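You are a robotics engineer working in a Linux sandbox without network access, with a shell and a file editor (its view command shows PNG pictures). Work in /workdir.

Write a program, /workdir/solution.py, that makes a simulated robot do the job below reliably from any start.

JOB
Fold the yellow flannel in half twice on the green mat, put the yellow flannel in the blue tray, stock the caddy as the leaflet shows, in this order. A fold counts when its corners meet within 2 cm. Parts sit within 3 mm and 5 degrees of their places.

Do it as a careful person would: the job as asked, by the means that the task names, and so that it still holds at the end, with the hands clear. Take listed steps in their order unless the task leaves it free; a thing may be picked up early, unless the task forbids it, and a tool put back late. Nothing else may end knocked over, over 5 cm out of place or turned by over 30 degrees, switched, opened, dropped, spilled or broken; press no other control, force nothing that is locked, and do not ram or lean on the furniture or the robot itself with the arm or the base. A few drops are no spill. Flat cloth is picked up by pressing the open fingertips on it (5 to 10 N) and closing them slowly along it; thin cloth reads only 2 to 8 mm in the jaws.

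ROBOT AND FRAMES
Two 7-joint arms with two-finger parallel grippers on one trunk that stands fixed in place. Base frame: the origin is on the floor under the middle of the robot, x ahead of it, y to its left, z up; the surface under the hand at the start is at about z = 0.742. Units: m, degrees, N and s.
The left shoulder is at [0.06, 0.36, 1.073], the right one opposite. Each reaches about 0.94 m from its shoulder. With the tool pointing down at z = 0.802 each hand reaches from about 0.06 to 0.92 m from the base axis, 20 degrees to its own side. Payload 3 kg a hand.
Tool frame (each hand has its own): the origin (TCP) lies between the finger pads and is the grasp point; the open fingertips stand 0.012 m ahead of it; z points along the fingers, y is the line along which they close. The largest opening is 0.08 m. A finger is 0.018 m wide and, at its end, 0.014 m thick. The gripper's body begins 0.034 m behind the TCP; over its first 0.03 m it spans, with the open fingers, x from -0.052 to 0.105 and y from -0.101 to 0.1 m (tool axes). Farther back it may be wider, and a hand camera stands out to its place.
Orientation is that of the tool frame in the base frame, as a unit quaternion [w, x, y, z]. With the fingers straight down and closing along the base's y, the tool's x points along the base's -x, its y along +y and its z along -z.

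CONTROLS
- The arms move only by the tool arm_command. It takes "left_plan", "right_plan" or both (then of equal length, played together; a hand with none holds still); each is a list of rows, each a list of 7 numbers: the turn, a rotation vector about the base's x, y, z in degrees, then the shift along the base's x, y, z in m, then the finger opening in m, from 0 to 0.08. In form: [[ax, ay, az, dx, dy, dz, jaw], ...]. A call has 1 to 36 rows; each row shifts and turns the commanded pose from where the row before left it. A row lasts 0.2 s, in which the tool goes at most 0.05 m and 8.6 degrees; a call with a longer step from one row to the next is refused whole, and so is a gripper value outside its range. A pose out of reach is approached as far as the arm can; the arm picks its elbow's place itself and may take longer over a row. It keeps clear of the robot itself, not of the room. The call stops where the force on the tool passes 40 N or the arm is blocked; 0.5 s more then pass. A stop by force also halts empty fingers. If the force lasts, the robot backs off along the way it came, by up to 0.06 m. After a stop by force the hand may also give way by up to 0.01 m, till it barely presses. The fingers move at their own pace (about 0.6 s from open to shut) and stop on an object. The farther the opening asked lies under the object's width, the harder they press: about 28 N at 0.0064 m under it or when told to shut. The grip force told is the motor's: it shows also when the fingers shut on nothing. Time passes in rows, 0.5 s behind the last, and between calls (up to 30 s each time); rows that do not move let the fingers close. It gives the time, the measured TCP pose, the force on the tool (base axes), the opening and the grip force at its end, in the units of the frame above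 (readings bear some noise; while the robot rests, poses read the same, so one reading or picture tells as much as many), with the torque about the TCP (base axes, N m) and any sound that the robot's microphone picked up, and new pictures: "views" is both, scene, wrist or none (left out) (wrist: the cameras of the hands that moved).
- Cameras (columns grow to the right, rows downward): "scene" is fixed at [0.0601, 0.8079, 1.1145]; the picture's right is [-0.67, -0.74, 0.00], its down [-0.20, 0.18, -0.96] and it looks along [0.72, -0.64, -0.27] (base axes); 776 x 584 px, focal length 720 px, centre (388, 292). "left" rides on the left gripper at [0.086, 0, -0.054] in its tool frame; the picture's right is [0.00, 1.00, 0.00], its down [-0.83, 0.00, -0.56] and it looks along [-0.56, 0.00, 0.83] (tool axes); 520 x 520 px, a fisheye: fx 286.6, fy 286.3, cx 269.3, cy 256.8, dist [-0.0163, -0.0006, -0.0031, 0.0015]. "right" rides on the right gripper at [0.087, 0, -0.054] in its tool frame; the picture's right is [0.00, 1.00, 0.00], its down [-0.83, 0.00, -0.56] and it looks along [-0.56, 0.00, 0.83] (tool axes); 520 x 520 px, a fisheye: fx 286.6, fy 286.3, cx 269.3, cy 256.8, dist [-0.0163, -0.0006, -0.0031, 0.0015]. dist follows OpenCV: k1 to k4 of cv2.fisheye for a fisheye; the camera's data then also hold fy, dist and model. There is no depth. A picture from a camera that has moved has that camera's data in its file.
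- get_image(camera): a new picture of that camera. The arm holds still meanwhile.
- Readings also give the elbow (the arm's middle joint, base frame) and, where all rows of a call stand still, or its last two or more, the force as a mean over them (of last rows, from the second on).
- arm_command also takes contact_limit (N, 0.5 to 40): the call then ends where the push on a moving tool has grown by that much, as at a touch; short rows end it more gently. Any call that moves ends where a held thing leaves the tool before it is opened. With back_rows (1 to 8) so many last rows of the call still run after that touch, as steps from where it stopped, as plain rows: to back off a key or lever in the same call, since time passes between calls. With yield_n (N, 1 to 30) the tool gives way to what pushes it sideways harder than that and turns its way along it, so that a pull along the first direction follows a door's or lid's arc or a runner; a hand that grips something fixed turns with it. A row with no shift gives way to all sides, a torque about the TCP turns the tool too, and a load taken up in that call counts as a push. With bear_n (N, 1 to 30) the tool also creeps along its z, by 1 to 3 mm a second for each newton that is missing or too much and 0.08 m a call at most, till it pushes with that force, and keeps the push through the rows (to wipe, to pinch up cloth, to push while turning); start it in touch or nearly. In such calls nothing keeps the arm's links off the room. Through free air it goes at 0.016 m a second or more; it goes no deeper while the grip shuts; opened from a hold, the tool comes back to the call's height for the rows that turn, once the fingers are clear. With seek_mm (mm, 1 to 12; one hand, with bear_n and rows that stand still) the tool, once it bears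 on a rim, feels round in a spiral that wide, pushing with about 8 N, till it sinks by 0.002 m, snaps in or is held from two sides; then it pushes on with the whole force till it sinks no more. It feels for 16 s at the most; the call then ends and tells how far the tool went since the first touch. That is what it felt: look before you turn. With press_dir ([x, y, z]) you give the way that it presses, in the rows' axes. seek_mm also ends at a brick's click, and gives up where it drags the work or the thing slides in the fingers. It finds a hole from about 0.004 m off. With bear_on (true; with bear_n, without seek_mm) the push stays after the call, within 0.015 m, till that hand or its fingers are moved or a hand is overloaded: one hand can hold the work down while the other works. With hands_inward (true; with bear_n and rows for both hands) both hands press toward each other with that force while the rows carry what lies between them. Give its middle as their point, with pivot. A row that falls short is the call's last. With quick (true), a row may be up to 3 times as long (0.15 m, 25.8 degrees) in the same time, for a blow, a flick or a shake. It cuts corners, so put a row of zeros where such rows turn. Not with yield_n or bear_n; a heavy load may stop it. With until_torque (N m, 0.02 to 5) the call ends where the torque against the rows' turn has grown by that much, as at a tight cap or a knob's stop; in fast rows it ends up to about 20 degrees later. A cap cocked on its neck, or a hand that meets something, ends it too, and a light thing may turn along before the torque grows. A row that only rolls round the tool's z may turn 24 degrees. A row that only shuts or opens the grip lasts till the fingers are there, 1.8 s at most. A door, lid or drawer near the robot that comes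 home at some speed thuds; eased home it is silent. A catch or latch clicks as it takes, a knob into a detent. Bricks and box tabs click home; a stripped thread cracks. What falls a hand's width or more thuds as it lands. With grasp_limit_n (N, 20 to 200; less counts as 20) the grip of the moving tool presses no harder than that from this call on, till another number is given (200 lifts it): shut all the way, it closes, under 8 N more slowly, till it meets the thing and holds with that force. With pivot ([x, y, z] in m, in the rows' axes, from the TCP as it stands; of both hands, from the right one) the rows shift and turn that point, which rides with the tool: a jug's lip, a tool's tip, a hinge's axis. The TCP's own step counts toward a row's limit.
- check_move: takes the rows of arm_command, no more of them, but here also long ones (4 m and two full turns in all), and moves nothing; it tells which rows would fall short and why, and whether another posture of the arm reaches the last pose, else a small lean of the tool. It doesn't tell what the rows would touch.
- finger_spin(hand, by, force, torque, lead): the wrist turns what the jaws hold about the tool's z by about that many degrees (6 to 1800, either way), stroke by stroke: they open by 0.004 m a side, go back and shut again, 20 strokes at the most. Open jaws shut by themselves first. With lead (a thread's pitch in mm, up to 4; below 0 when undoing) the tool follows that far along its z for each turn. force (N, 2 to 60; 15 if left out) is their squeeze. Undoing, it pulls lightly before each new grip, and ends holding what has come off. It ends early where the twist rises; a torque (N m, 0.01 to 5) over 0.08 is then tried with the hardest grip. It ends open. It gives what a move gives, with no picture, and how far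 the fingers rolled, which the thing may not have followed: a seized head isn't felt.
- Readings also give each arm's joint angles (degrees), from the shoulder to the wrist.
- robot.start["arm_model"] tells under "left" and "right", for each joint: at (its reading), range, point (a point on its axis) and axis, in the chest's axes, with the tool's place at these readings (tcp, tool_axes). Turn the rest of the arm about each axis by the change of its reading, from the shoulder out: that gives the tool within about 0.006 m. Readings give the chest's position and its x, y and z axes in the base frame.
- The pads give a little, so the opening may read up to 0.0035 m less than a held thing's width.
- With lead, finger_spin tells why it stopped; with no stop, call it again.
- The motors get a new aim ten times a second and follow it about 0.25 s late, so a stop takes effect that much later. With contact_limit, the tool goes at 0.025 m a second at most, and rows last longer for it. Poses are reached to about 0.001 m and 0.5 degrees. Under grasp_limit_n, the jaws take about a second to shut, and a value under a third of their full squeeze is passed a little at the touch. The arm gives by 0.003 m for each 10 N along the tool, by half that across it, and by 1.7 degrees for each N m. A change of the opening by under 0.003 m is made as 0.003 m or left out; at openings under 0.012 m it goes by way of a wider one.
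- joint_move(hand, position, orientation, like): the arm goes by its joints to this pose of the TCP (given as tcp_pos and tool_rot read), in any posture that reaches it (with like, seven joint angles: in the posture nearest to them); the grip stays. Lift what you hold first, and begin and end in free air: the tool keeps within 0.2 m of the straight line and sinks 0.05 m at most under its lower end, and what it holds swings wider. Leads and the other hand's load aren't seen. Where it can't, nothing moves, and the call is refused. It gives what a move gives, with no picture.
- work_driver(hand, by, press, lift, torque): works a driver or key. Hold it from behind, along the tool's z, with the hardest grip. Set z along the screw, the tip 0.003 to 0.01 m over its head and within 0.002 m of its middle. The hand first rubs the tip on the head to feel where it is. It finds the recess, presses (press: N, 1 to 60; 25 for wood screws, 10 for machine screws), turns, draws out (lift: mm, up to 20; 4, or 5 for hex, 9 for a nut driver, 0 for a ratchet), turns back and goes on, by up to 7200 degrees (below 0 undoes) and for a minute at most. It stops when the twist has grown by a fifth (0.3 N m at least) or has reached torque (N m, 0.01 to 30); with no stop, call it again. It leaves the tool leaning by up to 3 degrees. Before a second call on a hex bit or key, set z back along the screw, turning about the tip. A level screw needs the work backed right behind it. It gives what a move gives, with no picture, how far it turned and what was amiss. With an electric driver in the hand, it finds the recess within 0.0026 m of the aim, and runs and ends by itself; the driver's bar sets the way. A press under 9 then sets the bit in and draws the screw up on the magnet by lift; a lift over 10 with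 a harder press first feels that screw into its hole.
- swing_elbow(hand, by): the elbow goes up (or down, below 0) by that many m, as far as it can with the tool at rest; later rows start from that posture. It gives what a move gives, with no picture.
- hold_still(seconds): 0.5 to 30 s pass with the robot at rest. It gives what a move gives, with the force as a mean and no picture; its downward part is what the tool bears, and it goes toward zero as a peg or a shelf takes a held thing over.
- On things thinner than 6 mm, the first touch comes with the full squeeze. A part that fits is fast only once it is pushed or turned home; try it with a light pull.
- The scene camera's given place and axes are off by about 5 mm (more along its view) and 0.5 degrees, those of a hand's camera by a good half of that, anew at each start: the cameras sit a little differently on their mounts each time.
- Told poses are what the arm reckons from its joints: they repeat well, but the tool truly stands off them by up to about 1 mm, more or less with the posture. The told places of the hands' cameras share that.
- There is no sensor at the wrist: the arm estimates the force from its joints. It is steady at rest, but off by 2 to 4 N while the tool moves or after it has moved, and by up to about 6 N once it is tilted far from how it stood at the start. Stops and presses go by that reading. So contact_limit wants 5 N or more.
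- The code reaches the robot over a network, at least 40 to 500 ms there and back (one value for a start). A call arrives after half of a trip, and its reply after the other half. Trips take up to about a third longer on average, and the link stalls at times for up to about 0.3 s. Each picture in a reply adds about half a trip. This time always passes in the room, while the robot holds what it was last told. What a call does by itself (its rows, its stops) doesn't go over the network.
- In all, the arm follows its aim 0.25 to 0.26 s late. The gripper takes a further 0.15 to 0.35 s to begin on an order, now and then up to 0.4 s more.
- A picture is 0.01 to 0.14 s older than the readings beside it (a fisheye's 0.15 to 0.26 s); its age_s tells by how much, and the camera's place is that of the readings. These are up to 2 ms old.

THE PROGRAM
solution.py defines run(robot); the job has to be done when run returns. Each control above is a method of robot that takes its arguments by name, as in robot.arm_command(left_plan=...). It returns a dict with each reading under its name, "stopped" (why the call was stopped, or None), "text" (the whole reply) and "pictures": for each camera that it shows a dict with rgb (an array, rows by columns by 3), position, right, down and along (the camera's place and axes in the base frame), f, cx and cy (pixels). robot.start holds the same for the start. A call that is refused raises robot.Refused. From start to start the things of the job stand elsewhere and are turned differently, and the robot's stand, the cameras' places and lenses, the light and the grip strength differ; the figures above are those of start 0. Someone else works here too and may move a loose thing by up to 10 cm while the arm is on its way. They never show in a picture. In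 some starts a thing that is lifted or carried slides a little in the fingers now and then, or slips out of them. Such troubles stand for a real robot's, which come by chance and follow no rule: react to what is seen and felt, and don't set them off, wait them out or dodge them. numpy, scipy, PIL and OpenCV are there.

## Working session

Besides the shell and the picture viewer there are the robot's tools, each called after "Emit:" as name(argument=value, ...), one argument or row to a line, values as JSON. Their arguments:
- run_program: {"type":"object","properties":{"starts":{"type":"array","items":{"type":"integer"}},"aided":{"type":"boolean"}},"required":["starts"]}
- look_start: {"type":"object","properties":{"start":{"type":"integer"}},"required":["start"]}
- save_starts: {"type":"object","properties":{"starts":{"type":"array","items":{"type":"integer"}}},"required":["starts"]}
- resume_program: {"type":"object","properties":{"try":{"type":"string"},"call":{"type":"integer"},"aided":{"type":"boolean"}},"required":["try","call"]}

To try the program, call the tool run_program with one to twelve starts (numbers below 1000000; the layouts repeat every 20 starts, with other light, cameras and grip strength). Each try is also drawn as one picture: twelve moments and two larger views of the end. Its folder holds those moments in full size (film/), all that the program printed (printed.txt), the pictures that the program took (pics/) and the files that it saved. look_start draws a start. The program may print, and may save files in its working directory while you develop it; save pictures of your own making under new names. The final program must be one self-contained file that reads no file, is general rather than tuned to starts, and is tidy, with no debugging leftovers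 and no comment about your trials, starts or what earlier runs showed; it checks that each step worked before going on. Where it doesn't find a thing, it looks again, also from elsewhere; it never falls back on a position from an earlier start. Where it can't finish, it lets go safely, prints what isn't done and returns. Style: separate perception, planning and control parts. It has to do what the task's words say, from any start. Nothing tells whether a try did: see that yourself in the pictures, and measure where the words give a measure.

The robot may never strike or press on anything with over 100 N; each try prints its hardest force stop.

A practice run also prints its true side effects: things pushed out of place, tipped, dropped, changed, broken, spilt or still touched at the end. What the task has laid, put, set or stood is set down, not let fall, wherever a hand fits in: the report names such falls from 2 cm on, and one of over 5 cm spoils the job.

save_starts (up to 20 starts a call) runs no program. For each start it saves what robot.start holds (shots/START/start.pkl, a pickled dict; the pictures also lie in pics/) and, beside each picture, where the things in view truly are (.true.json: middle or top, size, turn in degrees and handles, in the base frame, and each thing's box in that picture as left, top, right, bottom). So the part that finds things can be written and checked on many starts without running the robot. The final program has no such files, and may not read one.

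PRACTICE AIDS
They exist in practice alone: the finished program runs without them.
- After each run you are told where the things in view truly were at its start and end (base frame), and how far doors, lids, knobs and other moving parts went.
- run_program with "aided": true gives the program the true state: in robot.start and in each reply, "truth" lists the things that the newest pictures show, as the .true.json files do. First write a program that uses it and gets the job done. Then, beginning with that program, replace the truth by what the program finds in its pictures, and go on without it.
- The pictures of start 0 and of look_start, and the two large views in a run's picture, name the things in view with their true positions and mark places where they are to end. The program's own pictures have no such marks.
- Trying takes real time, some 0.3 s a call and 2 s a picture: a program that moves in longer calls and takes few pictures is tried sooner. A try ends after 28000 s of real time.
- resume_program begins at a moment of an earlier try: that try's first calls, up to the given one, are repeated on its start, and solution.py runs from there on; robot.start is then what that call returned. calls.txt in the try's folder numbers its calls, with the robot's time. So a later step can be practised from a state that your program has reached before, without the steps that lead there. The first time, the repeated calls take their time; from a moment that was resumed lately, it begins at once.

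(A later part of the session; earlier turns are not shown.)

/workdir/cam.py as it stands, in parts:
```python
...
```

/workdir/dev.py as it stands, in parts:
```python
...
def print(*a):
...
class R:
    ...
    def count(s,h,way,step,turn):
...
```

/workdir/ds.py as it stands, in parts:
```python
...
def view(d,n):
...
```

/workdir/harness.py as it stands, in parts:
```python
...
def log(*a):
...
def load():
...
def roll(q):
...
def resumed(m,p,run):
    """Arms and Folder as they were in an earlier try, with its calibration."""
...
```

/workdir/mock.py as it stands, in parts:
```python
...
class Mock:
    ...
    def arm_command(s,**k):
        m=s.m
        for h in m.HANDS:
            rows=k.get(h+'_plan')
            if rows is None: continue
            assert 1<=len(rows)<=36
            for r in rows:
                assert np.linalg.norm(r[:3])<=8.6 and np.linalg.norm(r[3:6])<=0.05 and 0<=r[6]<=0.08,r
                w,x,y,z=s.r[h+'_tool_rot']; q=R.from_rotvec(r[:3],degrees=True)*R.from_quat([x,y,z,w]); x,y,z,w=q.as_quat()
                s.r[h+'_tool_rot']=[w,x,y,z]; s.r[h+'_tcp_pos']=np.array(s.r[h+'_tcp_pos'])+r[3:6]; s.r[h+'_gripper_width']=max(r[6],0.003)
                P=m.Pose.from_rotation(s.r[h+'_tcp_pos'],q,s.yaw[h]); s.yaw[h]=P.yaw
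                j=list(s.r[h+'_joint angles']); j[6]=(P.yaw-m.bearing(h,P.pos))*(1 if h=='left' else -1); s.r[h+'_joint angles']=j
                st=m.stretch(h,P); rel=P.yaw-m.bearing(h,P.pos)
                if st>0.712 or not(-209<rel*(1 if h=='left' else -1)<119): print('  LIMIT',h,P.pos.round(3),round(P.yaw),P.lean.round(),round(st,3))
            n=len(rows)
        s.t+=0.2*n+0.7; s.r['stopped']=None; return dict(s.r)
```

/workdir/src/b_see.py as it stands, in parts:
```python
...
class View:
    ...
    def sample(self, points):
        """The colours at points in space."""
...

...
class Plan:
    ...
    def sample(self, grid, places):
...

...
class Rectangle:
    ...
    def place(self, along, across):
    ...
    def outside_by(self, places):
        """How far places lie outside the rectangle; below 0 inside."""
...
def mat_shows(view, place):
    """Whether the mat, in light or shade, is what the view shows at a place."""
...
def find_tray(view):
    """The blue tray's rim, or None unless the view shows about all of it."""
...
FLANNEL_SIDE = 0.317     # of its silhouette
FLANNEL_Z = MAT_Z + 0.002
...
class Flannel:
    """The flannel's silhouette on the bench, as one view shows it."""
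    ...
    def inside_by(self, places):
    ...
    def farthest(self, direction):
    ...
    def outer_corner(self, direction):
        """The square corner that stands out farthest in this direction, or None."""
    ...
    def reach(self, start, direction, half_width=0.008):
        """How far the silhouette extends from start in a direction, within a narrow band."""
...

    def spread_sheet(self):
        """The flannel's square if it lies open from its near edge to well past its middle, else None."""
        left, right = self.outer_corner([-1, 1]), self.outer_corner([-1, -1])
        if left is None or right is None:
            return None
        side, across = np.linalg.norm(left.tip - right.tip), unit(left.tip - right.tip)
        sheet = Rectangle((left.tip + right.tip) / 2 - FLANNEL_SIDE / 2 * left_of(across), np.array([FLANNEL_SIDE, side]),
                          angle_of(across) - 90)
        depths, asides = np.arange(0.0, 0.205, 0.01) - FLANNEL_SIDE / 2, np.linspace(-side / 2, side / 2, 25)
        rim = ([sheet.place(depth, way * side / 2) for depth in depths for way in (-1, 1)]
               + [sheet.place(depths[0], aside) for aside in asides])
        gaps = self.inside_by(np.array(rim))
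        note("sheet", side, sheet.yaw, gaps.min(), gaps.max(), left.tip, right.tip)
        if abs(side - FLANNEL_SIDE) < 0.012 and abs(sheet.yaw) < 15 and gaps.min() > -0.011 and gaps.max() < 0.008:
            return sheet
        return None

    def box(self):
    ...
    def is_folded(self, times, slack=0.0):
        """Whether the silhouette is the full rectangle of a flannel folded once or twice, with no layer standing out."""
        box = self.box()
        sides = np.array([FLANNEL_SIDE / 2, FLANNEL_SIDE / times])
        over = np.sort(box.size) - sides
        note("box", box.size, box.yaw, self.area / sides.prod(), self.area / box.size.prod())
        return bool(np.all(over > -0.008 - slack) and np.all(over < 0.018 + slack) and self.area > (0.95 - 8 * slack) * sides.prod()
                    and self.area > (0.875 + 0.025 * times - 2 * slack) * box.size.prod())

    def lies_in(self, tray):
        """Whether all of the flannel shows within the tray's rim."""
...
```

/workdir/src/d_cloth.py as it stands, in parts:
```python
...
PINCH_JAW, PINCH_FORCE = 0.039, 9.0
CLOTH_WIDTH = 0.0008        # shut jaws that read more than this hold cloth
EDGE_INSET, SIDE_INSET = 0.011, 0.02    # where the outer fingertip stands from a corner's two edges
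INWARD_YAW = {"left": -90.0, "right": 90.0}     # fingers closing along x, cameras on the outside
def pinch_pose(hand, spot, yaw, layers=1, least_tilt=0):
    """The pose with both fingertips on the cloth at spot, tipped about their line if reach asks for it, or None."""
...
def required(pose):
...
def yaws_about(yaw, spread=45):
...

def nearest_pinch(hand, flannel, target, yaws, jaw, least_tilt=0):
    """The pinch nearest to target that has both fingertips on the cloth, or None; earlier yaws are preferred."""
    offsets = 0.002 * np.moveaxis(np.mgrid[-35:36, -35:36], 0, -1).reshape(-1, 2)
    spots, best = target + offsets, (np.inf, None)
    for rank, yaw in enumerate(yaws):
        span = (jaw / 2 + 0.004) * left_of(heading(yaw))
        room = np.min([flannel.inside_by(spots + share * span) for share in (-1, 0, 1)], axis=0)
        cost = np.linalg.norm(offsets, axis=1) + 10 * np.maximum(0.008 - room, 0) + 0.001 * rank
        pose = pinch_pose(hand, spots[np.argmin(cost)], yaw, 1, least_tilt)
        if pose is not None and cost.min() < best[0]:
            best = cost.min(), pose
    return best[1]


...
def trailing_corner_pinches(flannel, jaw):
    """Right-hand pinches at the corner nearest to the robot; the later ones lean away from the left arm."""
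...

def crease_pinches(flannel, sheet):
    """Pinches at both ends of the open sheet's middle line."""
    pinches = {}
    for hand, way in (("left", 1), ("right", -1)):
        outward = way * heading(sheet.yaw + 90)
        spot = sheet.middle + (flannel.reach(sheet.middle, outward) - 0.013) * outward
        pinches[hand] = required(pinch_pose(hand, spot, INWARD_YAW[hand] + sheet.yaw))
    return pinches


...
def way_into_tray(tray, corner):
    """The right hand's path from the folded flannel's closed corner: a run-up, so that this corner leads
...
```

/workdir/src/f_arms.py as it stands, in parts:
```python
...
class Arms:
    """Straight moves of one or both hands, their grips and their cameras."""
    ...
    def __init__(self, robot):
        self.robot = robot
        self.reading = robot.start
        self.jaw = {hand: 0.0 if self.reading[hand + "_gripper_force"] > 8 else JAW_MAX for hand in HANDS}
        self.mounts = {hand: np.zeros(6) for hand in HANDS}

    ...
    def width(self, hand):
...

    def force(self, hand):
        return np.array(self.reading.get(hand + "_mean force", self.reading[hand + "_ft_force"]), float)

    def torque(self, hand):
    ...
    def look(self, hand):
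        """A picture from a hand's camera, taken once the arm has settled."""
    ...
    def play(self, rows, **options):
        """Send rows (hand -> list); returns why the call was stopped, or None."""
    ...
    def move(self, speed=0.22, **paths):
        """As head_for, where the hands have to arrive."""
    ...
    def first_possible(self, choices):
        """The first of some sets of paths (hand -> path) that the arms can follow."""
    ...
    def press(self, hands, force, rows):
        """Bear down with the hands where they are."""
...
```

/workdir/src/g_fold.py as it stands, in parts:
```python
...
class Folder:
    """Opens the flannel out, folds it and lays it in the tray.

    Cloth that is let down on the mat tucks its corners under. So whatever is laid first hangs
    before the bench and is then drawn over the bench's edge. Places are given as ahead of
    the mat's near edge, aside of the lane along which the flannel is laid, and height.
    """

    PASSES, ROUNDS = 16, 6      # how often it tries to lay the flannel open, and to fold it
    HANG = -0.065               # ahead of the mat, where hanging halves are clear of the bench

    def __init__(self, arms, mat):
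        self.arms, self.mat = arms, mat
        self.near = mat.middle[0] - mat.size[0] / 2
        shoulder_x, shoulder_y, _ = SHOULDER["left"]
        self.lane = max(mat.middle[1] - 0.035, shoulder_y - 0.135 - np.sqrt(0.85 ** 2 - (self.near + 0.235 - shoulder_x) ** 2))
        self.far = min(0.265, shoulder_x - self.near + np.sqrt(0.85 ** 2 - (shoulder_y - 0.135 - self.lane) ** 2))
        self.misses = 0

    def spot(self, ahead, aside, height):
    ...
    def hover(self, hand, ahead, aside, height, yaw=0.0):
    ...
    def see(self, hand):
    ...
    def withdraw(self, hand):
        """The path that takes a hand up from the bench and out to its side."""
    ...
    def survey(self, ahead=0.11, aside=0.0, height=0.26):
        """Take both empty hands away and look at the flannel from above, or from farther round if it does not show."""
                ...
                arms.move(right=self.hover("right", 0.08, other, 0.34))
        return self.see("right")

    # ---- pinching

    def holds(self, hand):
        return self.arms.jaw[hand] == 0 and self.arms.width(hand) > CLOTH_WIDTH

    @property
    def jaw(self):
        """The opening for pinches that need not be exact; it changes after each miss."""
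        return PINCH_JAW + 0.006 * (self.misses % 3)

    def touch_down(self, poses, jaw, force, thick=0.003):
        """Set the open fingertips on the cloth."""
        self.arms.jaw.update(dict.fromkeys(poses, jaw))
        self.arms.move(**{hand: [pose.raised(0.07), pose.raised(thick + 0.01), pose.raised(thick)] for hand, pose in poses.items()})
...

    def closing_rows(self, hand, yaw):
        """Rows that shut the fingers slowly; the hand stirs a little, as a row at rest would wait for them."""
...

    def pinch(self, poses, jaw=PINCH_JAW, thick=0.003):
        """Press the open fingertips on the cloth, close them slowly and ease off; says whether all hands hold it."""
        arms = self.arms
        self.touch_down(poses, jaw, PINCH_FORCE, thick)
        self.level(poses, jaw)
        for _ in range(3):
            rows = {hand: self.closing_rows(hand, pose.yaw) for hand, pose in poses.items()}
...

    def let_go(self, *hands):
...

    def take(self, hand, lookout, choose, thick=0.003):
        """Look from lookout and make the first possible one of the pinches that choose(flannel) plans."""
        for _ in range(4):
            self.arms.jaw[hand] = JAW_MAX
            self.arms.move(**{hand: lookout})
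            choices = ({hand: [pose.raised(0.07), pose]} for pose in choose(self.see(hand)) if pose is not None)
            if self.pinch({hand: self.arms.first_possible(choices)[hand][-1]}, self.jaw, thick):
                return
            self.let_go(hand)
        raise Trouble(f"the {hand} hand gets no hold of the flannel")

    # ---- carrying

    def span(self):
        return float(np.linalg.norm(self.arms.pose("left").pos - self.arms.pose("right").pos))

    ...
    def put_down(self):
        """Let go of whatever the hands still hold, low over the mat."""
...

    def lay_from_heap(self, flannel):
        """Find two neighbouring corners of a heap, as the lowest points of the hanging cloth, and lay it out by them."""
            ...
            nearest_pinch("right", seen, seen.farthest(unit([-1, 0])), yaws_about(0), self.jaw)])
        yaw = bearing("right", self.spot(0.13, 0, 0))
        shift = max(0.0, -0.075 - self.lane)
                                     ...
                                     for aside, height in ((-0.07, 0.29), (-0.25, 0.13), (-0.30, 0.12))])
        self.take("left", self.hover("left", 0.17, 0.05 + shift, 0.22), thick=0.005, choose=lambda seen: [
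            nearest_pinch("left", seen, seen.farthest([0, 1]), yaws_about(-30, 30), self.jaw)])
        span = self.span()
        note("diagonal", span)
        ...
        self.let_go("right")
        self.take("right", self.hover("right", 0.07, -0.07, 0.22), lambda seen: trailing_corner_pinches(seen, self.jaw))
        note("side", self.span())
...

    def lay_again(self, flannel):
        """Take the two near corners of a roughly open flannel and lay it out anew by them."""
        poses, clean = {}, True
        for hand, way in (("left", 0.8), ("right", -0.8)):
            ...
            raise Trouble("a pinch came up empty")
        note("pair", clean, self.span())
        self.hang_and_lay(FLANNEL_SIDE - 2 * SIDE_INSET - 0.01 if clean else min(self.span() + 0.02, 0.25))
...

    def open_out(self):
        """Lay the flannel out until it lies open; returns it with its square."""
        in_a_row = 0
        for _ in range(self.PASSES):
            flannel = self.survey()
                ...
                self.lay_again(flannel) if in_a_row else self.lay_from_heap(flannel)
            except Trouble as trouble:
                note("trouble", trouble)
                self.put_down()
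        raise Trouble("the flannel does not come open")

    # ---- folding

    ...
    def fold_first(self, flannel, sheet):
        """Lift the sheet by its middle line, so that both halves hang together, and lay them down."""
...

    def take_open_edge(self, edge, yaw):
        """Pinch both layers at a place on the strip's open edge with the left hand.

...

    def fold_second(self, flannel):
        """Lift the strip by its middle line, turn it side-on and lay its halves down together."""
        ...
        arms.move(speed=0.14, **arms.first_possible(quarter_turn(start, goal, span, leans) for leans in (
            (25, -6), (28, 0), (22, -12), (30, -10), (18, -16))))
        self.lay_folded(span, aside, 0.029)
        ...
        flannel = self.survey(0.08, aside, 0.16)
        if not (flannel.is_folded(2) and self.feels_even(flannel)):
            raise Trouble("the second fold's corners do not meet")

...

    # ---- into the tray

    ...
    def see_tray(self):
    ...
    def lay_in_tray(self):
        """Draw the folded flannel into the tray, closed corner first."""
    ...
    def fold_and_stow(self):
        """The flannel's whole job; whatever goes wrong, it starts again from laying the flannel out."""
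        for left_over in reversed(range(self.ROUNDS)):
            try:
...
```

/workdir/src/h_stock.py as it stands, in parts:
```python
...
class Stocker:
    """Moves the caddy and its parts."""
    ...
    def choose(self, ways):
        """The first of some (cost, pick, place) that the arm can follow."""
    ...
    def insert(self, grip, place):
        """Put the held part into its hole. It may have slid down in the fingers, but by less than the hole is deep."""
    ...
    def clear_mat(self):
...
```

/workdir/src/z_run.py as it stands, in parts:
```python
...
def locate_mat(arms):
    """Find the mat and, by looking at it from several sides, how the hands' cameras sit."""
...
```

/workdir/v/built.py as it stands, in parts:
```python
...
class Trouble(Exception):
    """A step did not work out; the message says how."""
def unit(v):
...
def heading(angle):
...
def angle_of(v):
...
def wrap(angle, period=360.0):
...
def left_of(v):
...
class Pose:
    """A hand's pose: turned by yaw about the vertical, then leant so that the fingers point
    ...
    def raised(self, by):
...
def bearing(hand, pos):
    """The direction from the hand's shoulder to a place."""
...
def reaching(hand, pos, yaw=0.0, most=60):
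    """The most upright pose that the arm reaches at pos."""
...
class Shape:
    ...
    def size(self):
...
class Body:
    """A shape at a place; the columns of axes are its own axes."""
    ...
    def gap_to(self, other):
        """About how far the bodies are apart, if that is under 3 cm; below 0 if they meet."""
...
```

```bash
cd /workdir; cp -r src src_062; python3 - <<'E'
import re
def sub(path,old,new,count=1):
    s=open(path).read(); assert s.count(old)>=1,(path,old[:60]); open(path,'w').write(s.replace(old,new) if count==0 else s.replace(old,new,count))
def between(path,a,b,new):
    s=open(path).read(); i=s.index(a); j=s.index(b,i); open(path,'w').write(s[:i]+new+s[j:])
B='src/b_see.py'; D='src/d_cloth.py'; G='src/g_fold.py'; F='src/f_arms.py'
sub(B,'''    def spread_sheet(self):''','''    def ledge(self, place, inward, least=0.003):
        """How far an upper layer's edge lies behind the outline about a place, or 0 if none shows beyond least.
        Seen from outside, such an edge is a fine, wavy line."""
        depths, along = np.arange(0, 0.036, 0.0003), left_of(inward)
        starts = [place + aside * along for aside in np.arange(-0.03, 0.03, 0.001)]
        rim = np.array([start - self.reach(start, -inward, 0.002) * inward for start in starts])
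        places = rim[:, None] + depths[:, None] * inward
        light = np.log(self.view.sample(np.dstack([places, np.full(places.shape[:2], FLANNEL_Z)]))[..., :2].sum(-1))
        slopes = ndimage.uniform_filter1d(np.abs(ndimage.gaussian_filter(light, (1.0, 1.5), order=(0, 1))), 3, axis=1)
        clearness = np.minimum(slopes / np.median(slopes[:, 10:]), 6) * (depths >= least)
        score, summed = np.zeros((2, len(depths)))
        for row in clearness:
            steps = np.array([np.roll(score, step) - abs(step) for step in range(-2, 3)])
            score, summed = steps.max(0) + row, summed[(np.arange(len(depths)) + 2 - steps.argmax(0)) % len(depths)] + depths
        note("ledge", least, round(1000 * summed[np.argmax(score)] / len(rim), 1), round(score.max() / len(rim), 1))
        return summed[np.argmax(score)] / len(rim) if score.max() / len(rim) > 3.5 else 0.0

    def spread_sheet(self):''')
sub(B,'np.all(over < 0.018 + slack) and self.area > (0.95 - 8 * slack) * sides.prod()\n                    and','over.max() < 0.012 + 0.003 * times + slack\n                    and self.area > (0.95 - 8 * slack) * sides.prod() and')
between(D,'def nearest_pinch','def crease_pinches','''def hands_clear(pose, other):
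    """Whether a hand can come down to pose beside the other one."""
    palm = Body(PALM, other.pos, other.axes)
    return all(Body(PALM, pose.pos + height * UP, pose.axes).gap_to(palm) > 0.012 for height in (0, 0.035, 0.07))


@dataclass(frozen=True, eq=False)
class Pinches:
    """Plans pinches with this jaw on a flannel that lies anyhow, clear of the tray's rim and the bench's edge."""
    flannel: Flannel
    tray: Rectangle
    bench_edge: float
    jaw: float

    def fingertips(self, spots, yaw):
        return np.array([spots + share * (self.jaw / 2 + 0.004) * left_of(heading(yaw)) for share in (-1, 0, 1)])

    def room(self, spots, yaw):
        """How far the fingers could shift before they met the tray's rim or left the bench."""
        tips = self.fingertips(spots, yaw)
        return np.minimum(np.abs(self.tray.outside_by(tips)) - 0.028, tips[..., 0] - self.bench_edge - 0.008).min(0)

    def nearest(self, hand, target, yaws, least_tilt=0):
        """The pinch nearest to target that has both fingertips on the cloth, or None; earlier yaws are preferred."""
        offsets = 0.002 * np.moveaxis(np.mgrid[-45:46, -45:46], 0, -1).reshape(-1, 2)
        spots, best = target + offsets, (np.inf, None)
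        for rank, yaw in enumerate(yaws):
            on_cloth = self.flannel.inside_by(self.fingertips(spots, yaw)).min(0)
            cost = np.linalg.norm(offsets, axis=1) + 10 * np.maximum(0.008 - on_cloth, 0) + 0.001 * rank
            cost[self.room(spots, yaw) < 0] = np.inf
            pose = pinch_pose(hand, spots[np.argmin(cost)], yaw, 1, least_tilt)
            if pose is not None and cost.min() < best[0]:
                best = cost.min(), pose
        return best[1]

    def outermost(self, hand, direction, yaws, least_tilt=0):
        return self.nearest(hand, self.flannel.farthest(unit(direction)), yaws, least_tilt)

    def at_corner(self, hand, direction):
        """The pinch that raises a ridge along an edge of the clean corner that stands out this way, or None."""
        corner = self.flannel.outer_corner(direction)
        if corner is None:
            return None
        along, inward = (corner.ahead, corner.back) if hand == "left" else (corner.back, corner.ahead)
        turn = wrap(angle_of(along) - INWARD_YAW[hand])
        spot, yaw = corner.tip + SIDE_INSET * along + (EDGE_INSET + self.jaw / 2) * inward, INWARD_YAW[hand] + turn
        return pinch_pose(hand, spot, yaw) if abs(turn) < 70 and self.room(spot, yaw) > 0 else None

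    def on_heap(self, direction):
        """Right-hand pinches at a heap's end in a direction, or with none in its middle; the later one is easier to reach."""
        first = (self.nearest("right", self.flannel.middle, yaws_about(15)) if direction is None
                 else self.outermost("right", direction, yaws_about(15)))
        return [first, self.outermost("right", [-1, 0], yaws_about(0))]

    def at_trailing_corner(self):
        """Right-hand pinches at the corner nearest to the robot; the later ones lean away from the left arm."""
        way = [-1, -0.1]
        return [self.at_corner("right", way), self.outermost("right", way, yaws_about(45, 30)),
                self.outermost("right", way, [60, 75], 14), self.outermost("right", way, [75, 90], 24)]


''')
sub(F,'''    def force(self, hand):''','''    def squeeze(self, hand):
        return float(self.reading[hand + "_gripper_force"])

    def force(self, hand):''')
sub(F,'0.0 if self.reading[hand + "_gripper_force"] > 8 else','0.0 if self.squeeze(hand) > 8 else')
sub(G,'PASSES, ROUNDS = 16, 6      # how often it tries to lay the flannel open, and to fold it','PASSES, ROUNDS = 40, 10     # how often in all it tries to lay the flannel open, and to fold it\n    HEAP_ENDS = ([-0.3, -1], [-0.3, -1], [-1, -0.1], None)     # where it takes a heap that stays a heap, in turn')
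sub(G,'''        self.misses = 0
''','''        self.misses, self.passes_left = 0, self.PASSES
        self.tray = self.see_tray()[0]
''')
sub(G,'self.arms.width(hand) > CLOTH_WIDTH','self.arms.width(hand) > CLOTH_WIDTH and self.arms.squeeze(hand) > 1')
between(G,'    @property\n    def jaw','    def closing_rows','''    def pinches(self, flannel):
        """The planner for pinches that need not be exact; their opening changes after each miss."""
        return Pinches(flannel, self.tray, self.near - 0.02, PINCH_JAW + 0.006 * (self.misses % 3))

    def touch_down(self, poses, jaw, force, thick=0.003):
        """Set the open fingertips on the cloth; returns the torques that the hands felt just before."""
        self.arms.jaw.update(dict.fromkeys(poses, jaw))
        self.arms.move(**{hand: [pose.raised(0.07), pose.raised(thick + 0.01), pose.raised(thick)] for hand, pose in poses.items()})
        unloaded = {hand: self.arms.torque(hand) for hand in poses}
        self.arms.press(poses, force, 6)
        return unloaded

    def level(self, hand, yaw, unloaded):
        """Roll a hand that presses on uneven cloth until both fingertips bear a share of the load."""
        arms, axis = self.arms, at(heading(yaw), 0)
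        jaw = arms.jaw[hand]
        for _ in range(3):
            share = (arms.torque(hand) - unloaded) @ axis / (PINCH_FORCE * (jaw / 2 + 0.007))
            if abs(share) < 0.7:
                return
            arms.play({hand: [[*0.55 * np.sign(share) * axis, 0, 0, 0, jaw]] * 2 + [[0] * 6 + [jaw]] * 3},
                      bear_n=PINCH_FORCE, press_dir=DOWN)

''')
sub(G,'def pinch(self, poses, jaw=PINCH_JAW, thick=0.003):','def pinch(self, poses, jaw=PINCH_JAW, thick=0.003, uneven=False):')
sub(G,'''        self.touch_down(poses, jaw, PINCH_FORCE, thick)
        self.level(poses, jaw)
''','''        unloaded = self.touch_down(poses, jaw, PINCH_FORCE, thick)
        for hand in poses if uneven else ():
            self.level(hand, poses[hand].yaw, unloaded[hand])
''')
between(G,'    def take(self, hand','    # ---- carrying','''    def take(self, hand, lookout, choose, thick=0.003):
        """Look from lookout and make the first possible one of the pinches that choose(planner) lists."""
        arms = self.arms
        other = arms.pose("left" if hand == "right" else "right")
        for _ in range(4):
            arms.jaw[hand] = JAW_MAX
            arms.move(**{hand: lookout})
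            planner = self.pinches(self.see(hand))
            choices = ({hand: [pose.raised(0.07), pose]} for pose in choose(planner) if pose is not None and hands_clear(pose, other))
            if self.pinch({hand: arms.first_possible(choices)[hand][-1]}, planner.jaw, thick, uneven=True):
                return
            self.let_go(hand)
        raise Trouble(f"the {hand} hand gets no hold of the flannel")

''')
between(G,'    def lay_from_heap','        yaw = bearing(','''    def lay_from_heap(self, flannel, end):
        """Find two neighbouring corners of a heap, as the lowest points of the hanging cloth, and lay it out by them."""
        arms = self.arms
        on_mat = self.mat.outside_by(flannel.middle) < 0
        self.take("right", reaching("right", at(flannel.middle - (0.06, 0), MAT_Z + 0.24)), lambda plan: plan.on_heap(end), 0.01)
''')
between(G,'        self.take("left", self.hover("left", 0.17','        span = self.span()','''        self.take("left", self.hover("left", 0.17, 0.05 + shift, 0.22), thick=0.005, choose=lambda plan: [
            plan.outermost("left", [0, 1], yaws_about(-30, 30)), plan.outermost("left", [0, 1], [-75, -90])])
''')
sub(G,'lambda seen: trailing_corner_pinches(seen, self.jaw))','Pinches.at_trailing_corner)')
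between(G,'        poses, clean = {}, True','        note("pair"','''        planner, poses, clean = self.pinches(flannel), {}, True
        for hand, way in (("left", 0.8), ("right", -0.8)):
            poses[hand] = planner.at_corner(hand, [-1, way])
            if poses[hand] is None:
                poses[hand], clean = required(planner.outermost(hand, [-1, way], yaws_about(INWARD_YAW[hand], 30))), False
        if poses["left"].pos[1] - poses["right"].pos[1] < 0.14 or not hands_clear(*poses.values()):
            return self.lay_from_heap(flannel, self.HEAP_ENDS[0])
        if not self.pinch(poses, planner.jaw, uneven=self.misses % 2 > 0 and not clean):
            raise Trouble("a pinch came up empty")
''')
between(G,'        in_a_row = 0\n','    # ---- folding','''        as_heap = as_sheet = 0      # passes in a row that found it so
        while True:
            flannel = self.survey()
            sheet, share = flannel.spread_sheet(), flannel.area / FLANNEL_SIDE ** 2
            note("open", share)
            if sheet is not None:
                return flannel, sheet
            if not self.passes_left:
                raise Trouble("the flannel does not come open")
            self.passes_left -= 1
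            as_heap = as_heap + 1 if share < 0.36 else 0
            as_sheet = as_sheet + 1 if (share > 0.54 or flannel.is_folded(1, slack=0.015)) and as_sheet < 4 else 0
            try:
                if as_sheet:
                    self.lay_again(flannel)
                else:
                    self.lay_from_heap(flannel, self.HEAP_ENDS[max(as_heap - 1, 0) % len(self.HEAP_ENDS)])
            except Trouble as trouble:
                note("trouble", trouble)
                self.put_down()

''')
between(G,'    def take_open_edge','    def fold_second','''    def see_edge(self, edge, yaw):
        """A close look with the left hand, from outside, at an edge of the folded flannel; yaw points inward."""
        self.arms.jaw["left"] = PINCH_JAW
        self.arms.move(left=required(pinch_pose("left", edge + 0.022 * heading(yaw), yaw, 2)).raised(0.04))
        return self.see("left")

    def bare_lower_layer(self, edge, yaw):
        """Push the strip's upper layer back, in small steps, until a narrow ledge of the lower one shows; returns its edge."""
        arms, inward, pushed = self.arms, heading(yaw), 0.0
        while pushed < 0.022:
            flannel = self.see_edge(edge, yaw)
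            edge, ledge = edge - flannel.reach(edge, -inward, 0.025) * inward, flannel.ledge(edge, inward)
            if ledge > 0.007:
                return edge
            push = max(0.0095 - ledge, 0.003) if ledge else 0.0075
            self.touch_down({"left": required(pinch_pose("left", edge + (0.012 + ledge) * inward, yaw, 2))}, PINCH_JAW, 5)
            arms.play({"left": [[0, 0, 0, *(push / 4 * inward), 0, PINCH_JAW]] * 4}, bear_n=5, press_dir=DOWN)
            arms.move(speed=0.1, left=arms.pose("left").raised(0.012))
            pushed += push
            note("push", push)
        raise Trouble("the strip's lower layer does not show")

    def take_open_edge(self, edge, yaw):
        """Pinch both layers at a place on the strip's open edge with the left hand.

        A pinch takes only the layer that the fingertips touch. So the fingers lean, and just their rims
        bear on the lower layer, which lifts the upper one in. The hand then leans out of the right arm's way.
        """
        arms = self.arms
        edge = self.bare_lower_layer(edge, yaw)
        if self.pinch({"left": required(pinch_pose("left", edge + 0.004 * heading(yaw), yaw, 1, 24))}):
            arms.move(speed=0.1, left=arms.pose("left").raised(0.005))
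            if mat_shows(arms.look("left"), edge + 0.005 * heading(yaw)):
                return arms.move(left=replace(arms.pose("left"), lean=np.array([32.0, -10.0])))
        raise Trouble("the left hand gets no hold of the strip's lower layer")

''')
sub(G,'(25, -6), (28, 0), (22, -12), (30, -10), (18, -16))))','(28, -4), (25, -6), (32, 0), (30, -10), (22, -12), (35, -6))))')
between(G,'        if not (flannel.is_folded(2) and self.feels_even','    # ---- into the tray','''        if not (flannel.is_folded(2) and self.layers_meet(flannel)):
            raise Trouble("the second fold's corners do not meet")

    def layers_meet(self, flannel):
        """Whether the top layer comes near enough to the folded flannel's open side, which the silhouette does not tell."""
        arms, square = self.arms, flannel.box()
        edge = square.place(0.042 - square.size[0] / 2, square.size[1] / 2)
        arms.move(right=self.withdraw("right"))
        arms.move(left=Pose(at(edge + (0, 0.03), MAT_Z + 0.14), square.yaw - 90))
        note("STAGE side")
        flannel = self.see_edge(edge, square.yaw - 90)
        arms.move(left=self.withdraw("left"))
        flannel.ledge(edge, heading(square.yaw - 90)); flannel.ledge(edge, heading(square.yaw - 90), 0.011)
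        return flannel.ledge(edge, heading(square.yaw - 90), 0.02) == 0

''')
sub(G,'''            except Trouble as trouble:
                note("redo", trouble)
                self.put_down()
                if not left_over:''','''            except Trouble as trouble:
                note("redo", trouble)
                self.put_down()
                if not (left_over and self.passes_left):''')
E
grep -n 'see_tray\|tray' src/g_fold.py
```

```text
6:    """Opens the flannel out, folds it and lays it in the tray.
24:        self.tray = self.see_tray()[0]
59:        return Pinches(flannel, self.tray, self.near - 0.02, PINCH_JAW + 0.006 * (self.misses % 3))
319:    # ---- into the tray
332:    def see_tray(self):
336:            tray = find_tray(view)
337:            if tray is not None:
338:                return tray, Flannel(view, self.mat.middle)
339:        raise Trouble("the tray is not in view")
341:    def lay_in_tray(self):
342:        """Draw the folded flannel into the tray, closed corner first."""
344:        tray, flannel = self.see_tray()
353:                arms.head_for(speed=0.1, right=way_into_tray(tray, tip))
357:            note("STAGE tray")
358:            tray, flannel = self.see_tray()
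361:            if flannel.lies_in(tray):
363:        raise Trouble("the flannel does not lie folded in the tray")
370:                return self.lay_in_tray()
```

```bash
cd /workdir; python3 - <<'E'
def sub(path,old,new):
    s=open(path).read(); assert s.count(old)>=1,(path,old[:60]); open(path,'w').write(s.replace(old,new,1))
def between(path,a,b,new):
    s=open(path).read(); i=s.index(a); j=s.index(b,i); open(path,'w').write(s[:i]+new+s[j:])
G='src/g_fold.py'
sub(G,'uneven=self.misses % 2 > 0 and not clean','uneven=not clean')
sub(G,'        self.tray = self.see_tray()[0]\n','        self.tray = None\n')
between(G,'    def see_tray','    def lay_in_tray','''    def see_tray(self):
        """Find where the tray stands now; returns the view."""
        for ahead, aside, height in ((-0.02, -0.31, 0.2), (-0.08, -0.3, 0.33), (-0.1, -0.4, 0.33)):
            self.arms.move(right=[self.withdraw("right")[0], reaching("right", at(self.mat.place(ahead, aside), MAT_Z + height))])
            view = self.arms.look("right")
            tray = find_tray(view)
            if tray is not None:
                self.tray = tray
                return view
        raise Trouble("the tray is not in view")

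''')
sub(G,'''        tray, flannel = self.see_tray()
        for _''','''        flannel = Flannel(self.see_tray(), self.mat.middle)
        for _''')
sub(G,'way_into_tray(tray, tip)','way_into_tray(self.tray, tip)')
sub(G,'            tray, flannel = self.see_tray()\n','            flannel = Flannel(self.see_tray(), self.mat.middle)\n')
sub(G,'flannel.lies_in(tray)','flannel.lies_in(self.tray)')
sub(G,'''        for left_over in reversed''','''        self.see_tray()
        for left_over in reversed''')
sub('mock.py',"s.r[h+'_gripper_width']=max(r[6],0.003)","s.r[h+'_gripper_width']=max(r[6],0.003); s.r[h+'_gripper_force']=20*(r[6]==0)")
open('t_mock.py','w').write('''import harness,numpy as np,mock,glob,time,re
m=harness.load(); np.set_printoptions(precision=3,suppress=True); m.note=lambda *a:print('  ',*a)
r='runs/062_start148/'
L=[l for l in open(r+'log.txt') if "{'camera'" in l]
def pics(*keys): return [glob.glob(r+'c%03d_*.png'%int(l[1:l.index(']')]))[0] for l in L if any(k in l for k in keys)]
R=mock.Mock(m,pics('see_tray')[:1],8)
A,F=harness.resumed(m,R,'062_start148'); F.see_tray()
R.pics=pics('see>look'); t=time.time()
s=F.open_out(); print(time.time()-t)
fl=F.fold_first(*s)
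e=pics('take_open_edge'); nxt=R.pics[1:]; R.pics=[e[0],e[1],nxt[0],e[0]]
F.fold_second(fl)
tr=pics('see_tray'); R.pics=[tr[0],nxt[1],tr[1]]; F.lay_in_tray(); print(R.t)
''')
s=open('harness.py').read()
s+='''

def cloth(minutes):
    """The flannel's job over and over, for so many real minutes."""
    def f(m,p):
        t0=time.time(); heap,again,tray=m.Folder.lay_from_heap,m.Folder.lay_again,m.Folder.lay_in_tray
        def heap2(s,*a):
            if time.time()-t0>60*minutes: raise TimeoutError
            return heap(s,*a)
        def again2(s,*a):
            if time.time()-t0>60*(minutes+6): raise TimeoutError
            return again(s,*a)
        def tray2(s):
            tray(s); log('STAGE done',round((time.time()-t0)/60))
            if time.time()-t0<60*(minutes-12): raise m.Trouble('forced')
        m.Folder.lay_from_heap,m.Folder.lay_again,m.Folder.lay_in_tray=heap2,again2,tray2
        A=m.Arms(p); mat=m.locate_mat(A); m.Stocker(A,mat).clear_mat()
        try: m.Folder(A,mat).fold_and_stow()
        except TimeoutError: log('STAGE timeout')
    return f
'''
open('harness.py','w').write(s)
E
python3 t_mock.py 2>&1 | tail -32
```

```text
   open 0.26905432435390936
   box [0.169 0.167] 5.326255798339844 0.5381086487078187 0.9585438191404427
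   diagonal 0.39586326203791017
   side 0.261579231876277
   sheet 0.1603109132876249 2.7602600731581504 -0.03775412 0.0063494444 [0.574 0.02 ] [ 0.582 -0.14 ]
   open 0.26905432435390936
   box [0.169 0.167] 5.326255798339844 0.5381086487078187 0.9585438191404427
   diagonal 0.39586326203791017
   side 0.261579231876277
   sheet 0.1603109132876249 2.7602600731581504 -0.03775412 0.0063494444 [0.574 0.02 ] [ 0.582 -0.14 ]
   open 0.26905432435390936
   box [0.169 0.167] 5.326255798339844 0.5381086487078187 0.9585438191404427
   diagonal 0.39586326203791017
   side 0.261579231876277
   sheet 0.1603109132876249 2.7602600731581504 -0.03775412 0.0063494444 [0.574 0.02 ] [ 0.582 -0.14 ]
   open 0.26905432435390936
   box [0.169 0.167] 5.326255798339844 0.5381086487078187 0.9585438191404427
   diagonal 0.39586326203791017
   side 0.261579231876277
   sheet 0.1603109132876249 2.7602600731581504 -0.03775412 0.0063494444 [0.574 0.02 ] [ 0.582 -0.14 ]
   open 0.26905432435390936
   box [0.169 0.167] 5.326255798339844 0.5381086487078187 0.9585438191404427
   diagonal 0.39586326203791017
   side 0.261579231876277
   sheet 0.1603109132876249 2.7602600731581504 -0.03775412 0.0063494444 [0.574 0.02 ] [ 0.582 -0.14 ]
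   open 0.26905432435390936
Traceback (most recent call last):
  File "/workdir/t_mock.py", line 9, in <module>
    s=F.open_out(); print(time.time()-t)
  File "sol.py", line 1744, in open_out
    raise Trouble("the flannel does not come open")
sol.Trouble: the flannel does not come open
```

```bash
cd /workdir; sed -i "s/R.pics=pics('see>look'); t=time.time()/R.pics=pics('see>look'); del R.pics[3]; t=time.time()/" t_mock.py; python3 t_mock.py 2>&1 | cut -c1-150 | tail -32
```

```text
   sheet 0.260487668146811 2.4213698303752693 -0.14999604 0.025513768 [0.667 0.02 ] [ 0.678 -0.24 ]
   open 0.20324612644170004
   box [0.104 0.269] 13.28271770477295 0.4064922528834001 0.7314955065123327
   diagonal 0.29943171314854194
   side 0.23045056328559155
   sheet 0.3084853727626535 -16.5070879188483 -0.05272311 0.024091363 [0.651 0.056] [ 0.563 -0.24 ]
   open 0.7313039238125565
   pair True 0.26049688872857735
   sheet 0.3147720351447436 -0.8651389208736759 -0.0032122135 0.0060230494 [0.58  0.061] [ 0.575 -0.253]
   open 0.8514961836618932
1.3486106395721436
   STAGE first
   box [0.167 0.324] 0.19107286632061005 1.0271173959338833 0.9554804837980903
   ledge 0.003 13.0 5.2
   mat shows -0.2904359
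   STAGE second
   box [0.169 0.166] 4.483274936676025 1.0750231368607508 0.9614976122780403
   STAGE side
   ledge 0.003 21.4 1.9
   ledge 0.011 21.4 1.9
   ledge 0.02 21.4 1.9
   STAGE tray
   box [0.165 0.164] -14.410560607910156 1.0436963249708922 0.966261725788776
   inside -0.017785343488137886
195.40000000000003
```

```bash
cd /workdir; cat > solution.py <<'E'
import sys; sys.path.insert(0,'/workdir')
import harness
def run(robot): harness.run(robot,harness.cloth(minutes=50))
E
nproc
```

```text
2
```

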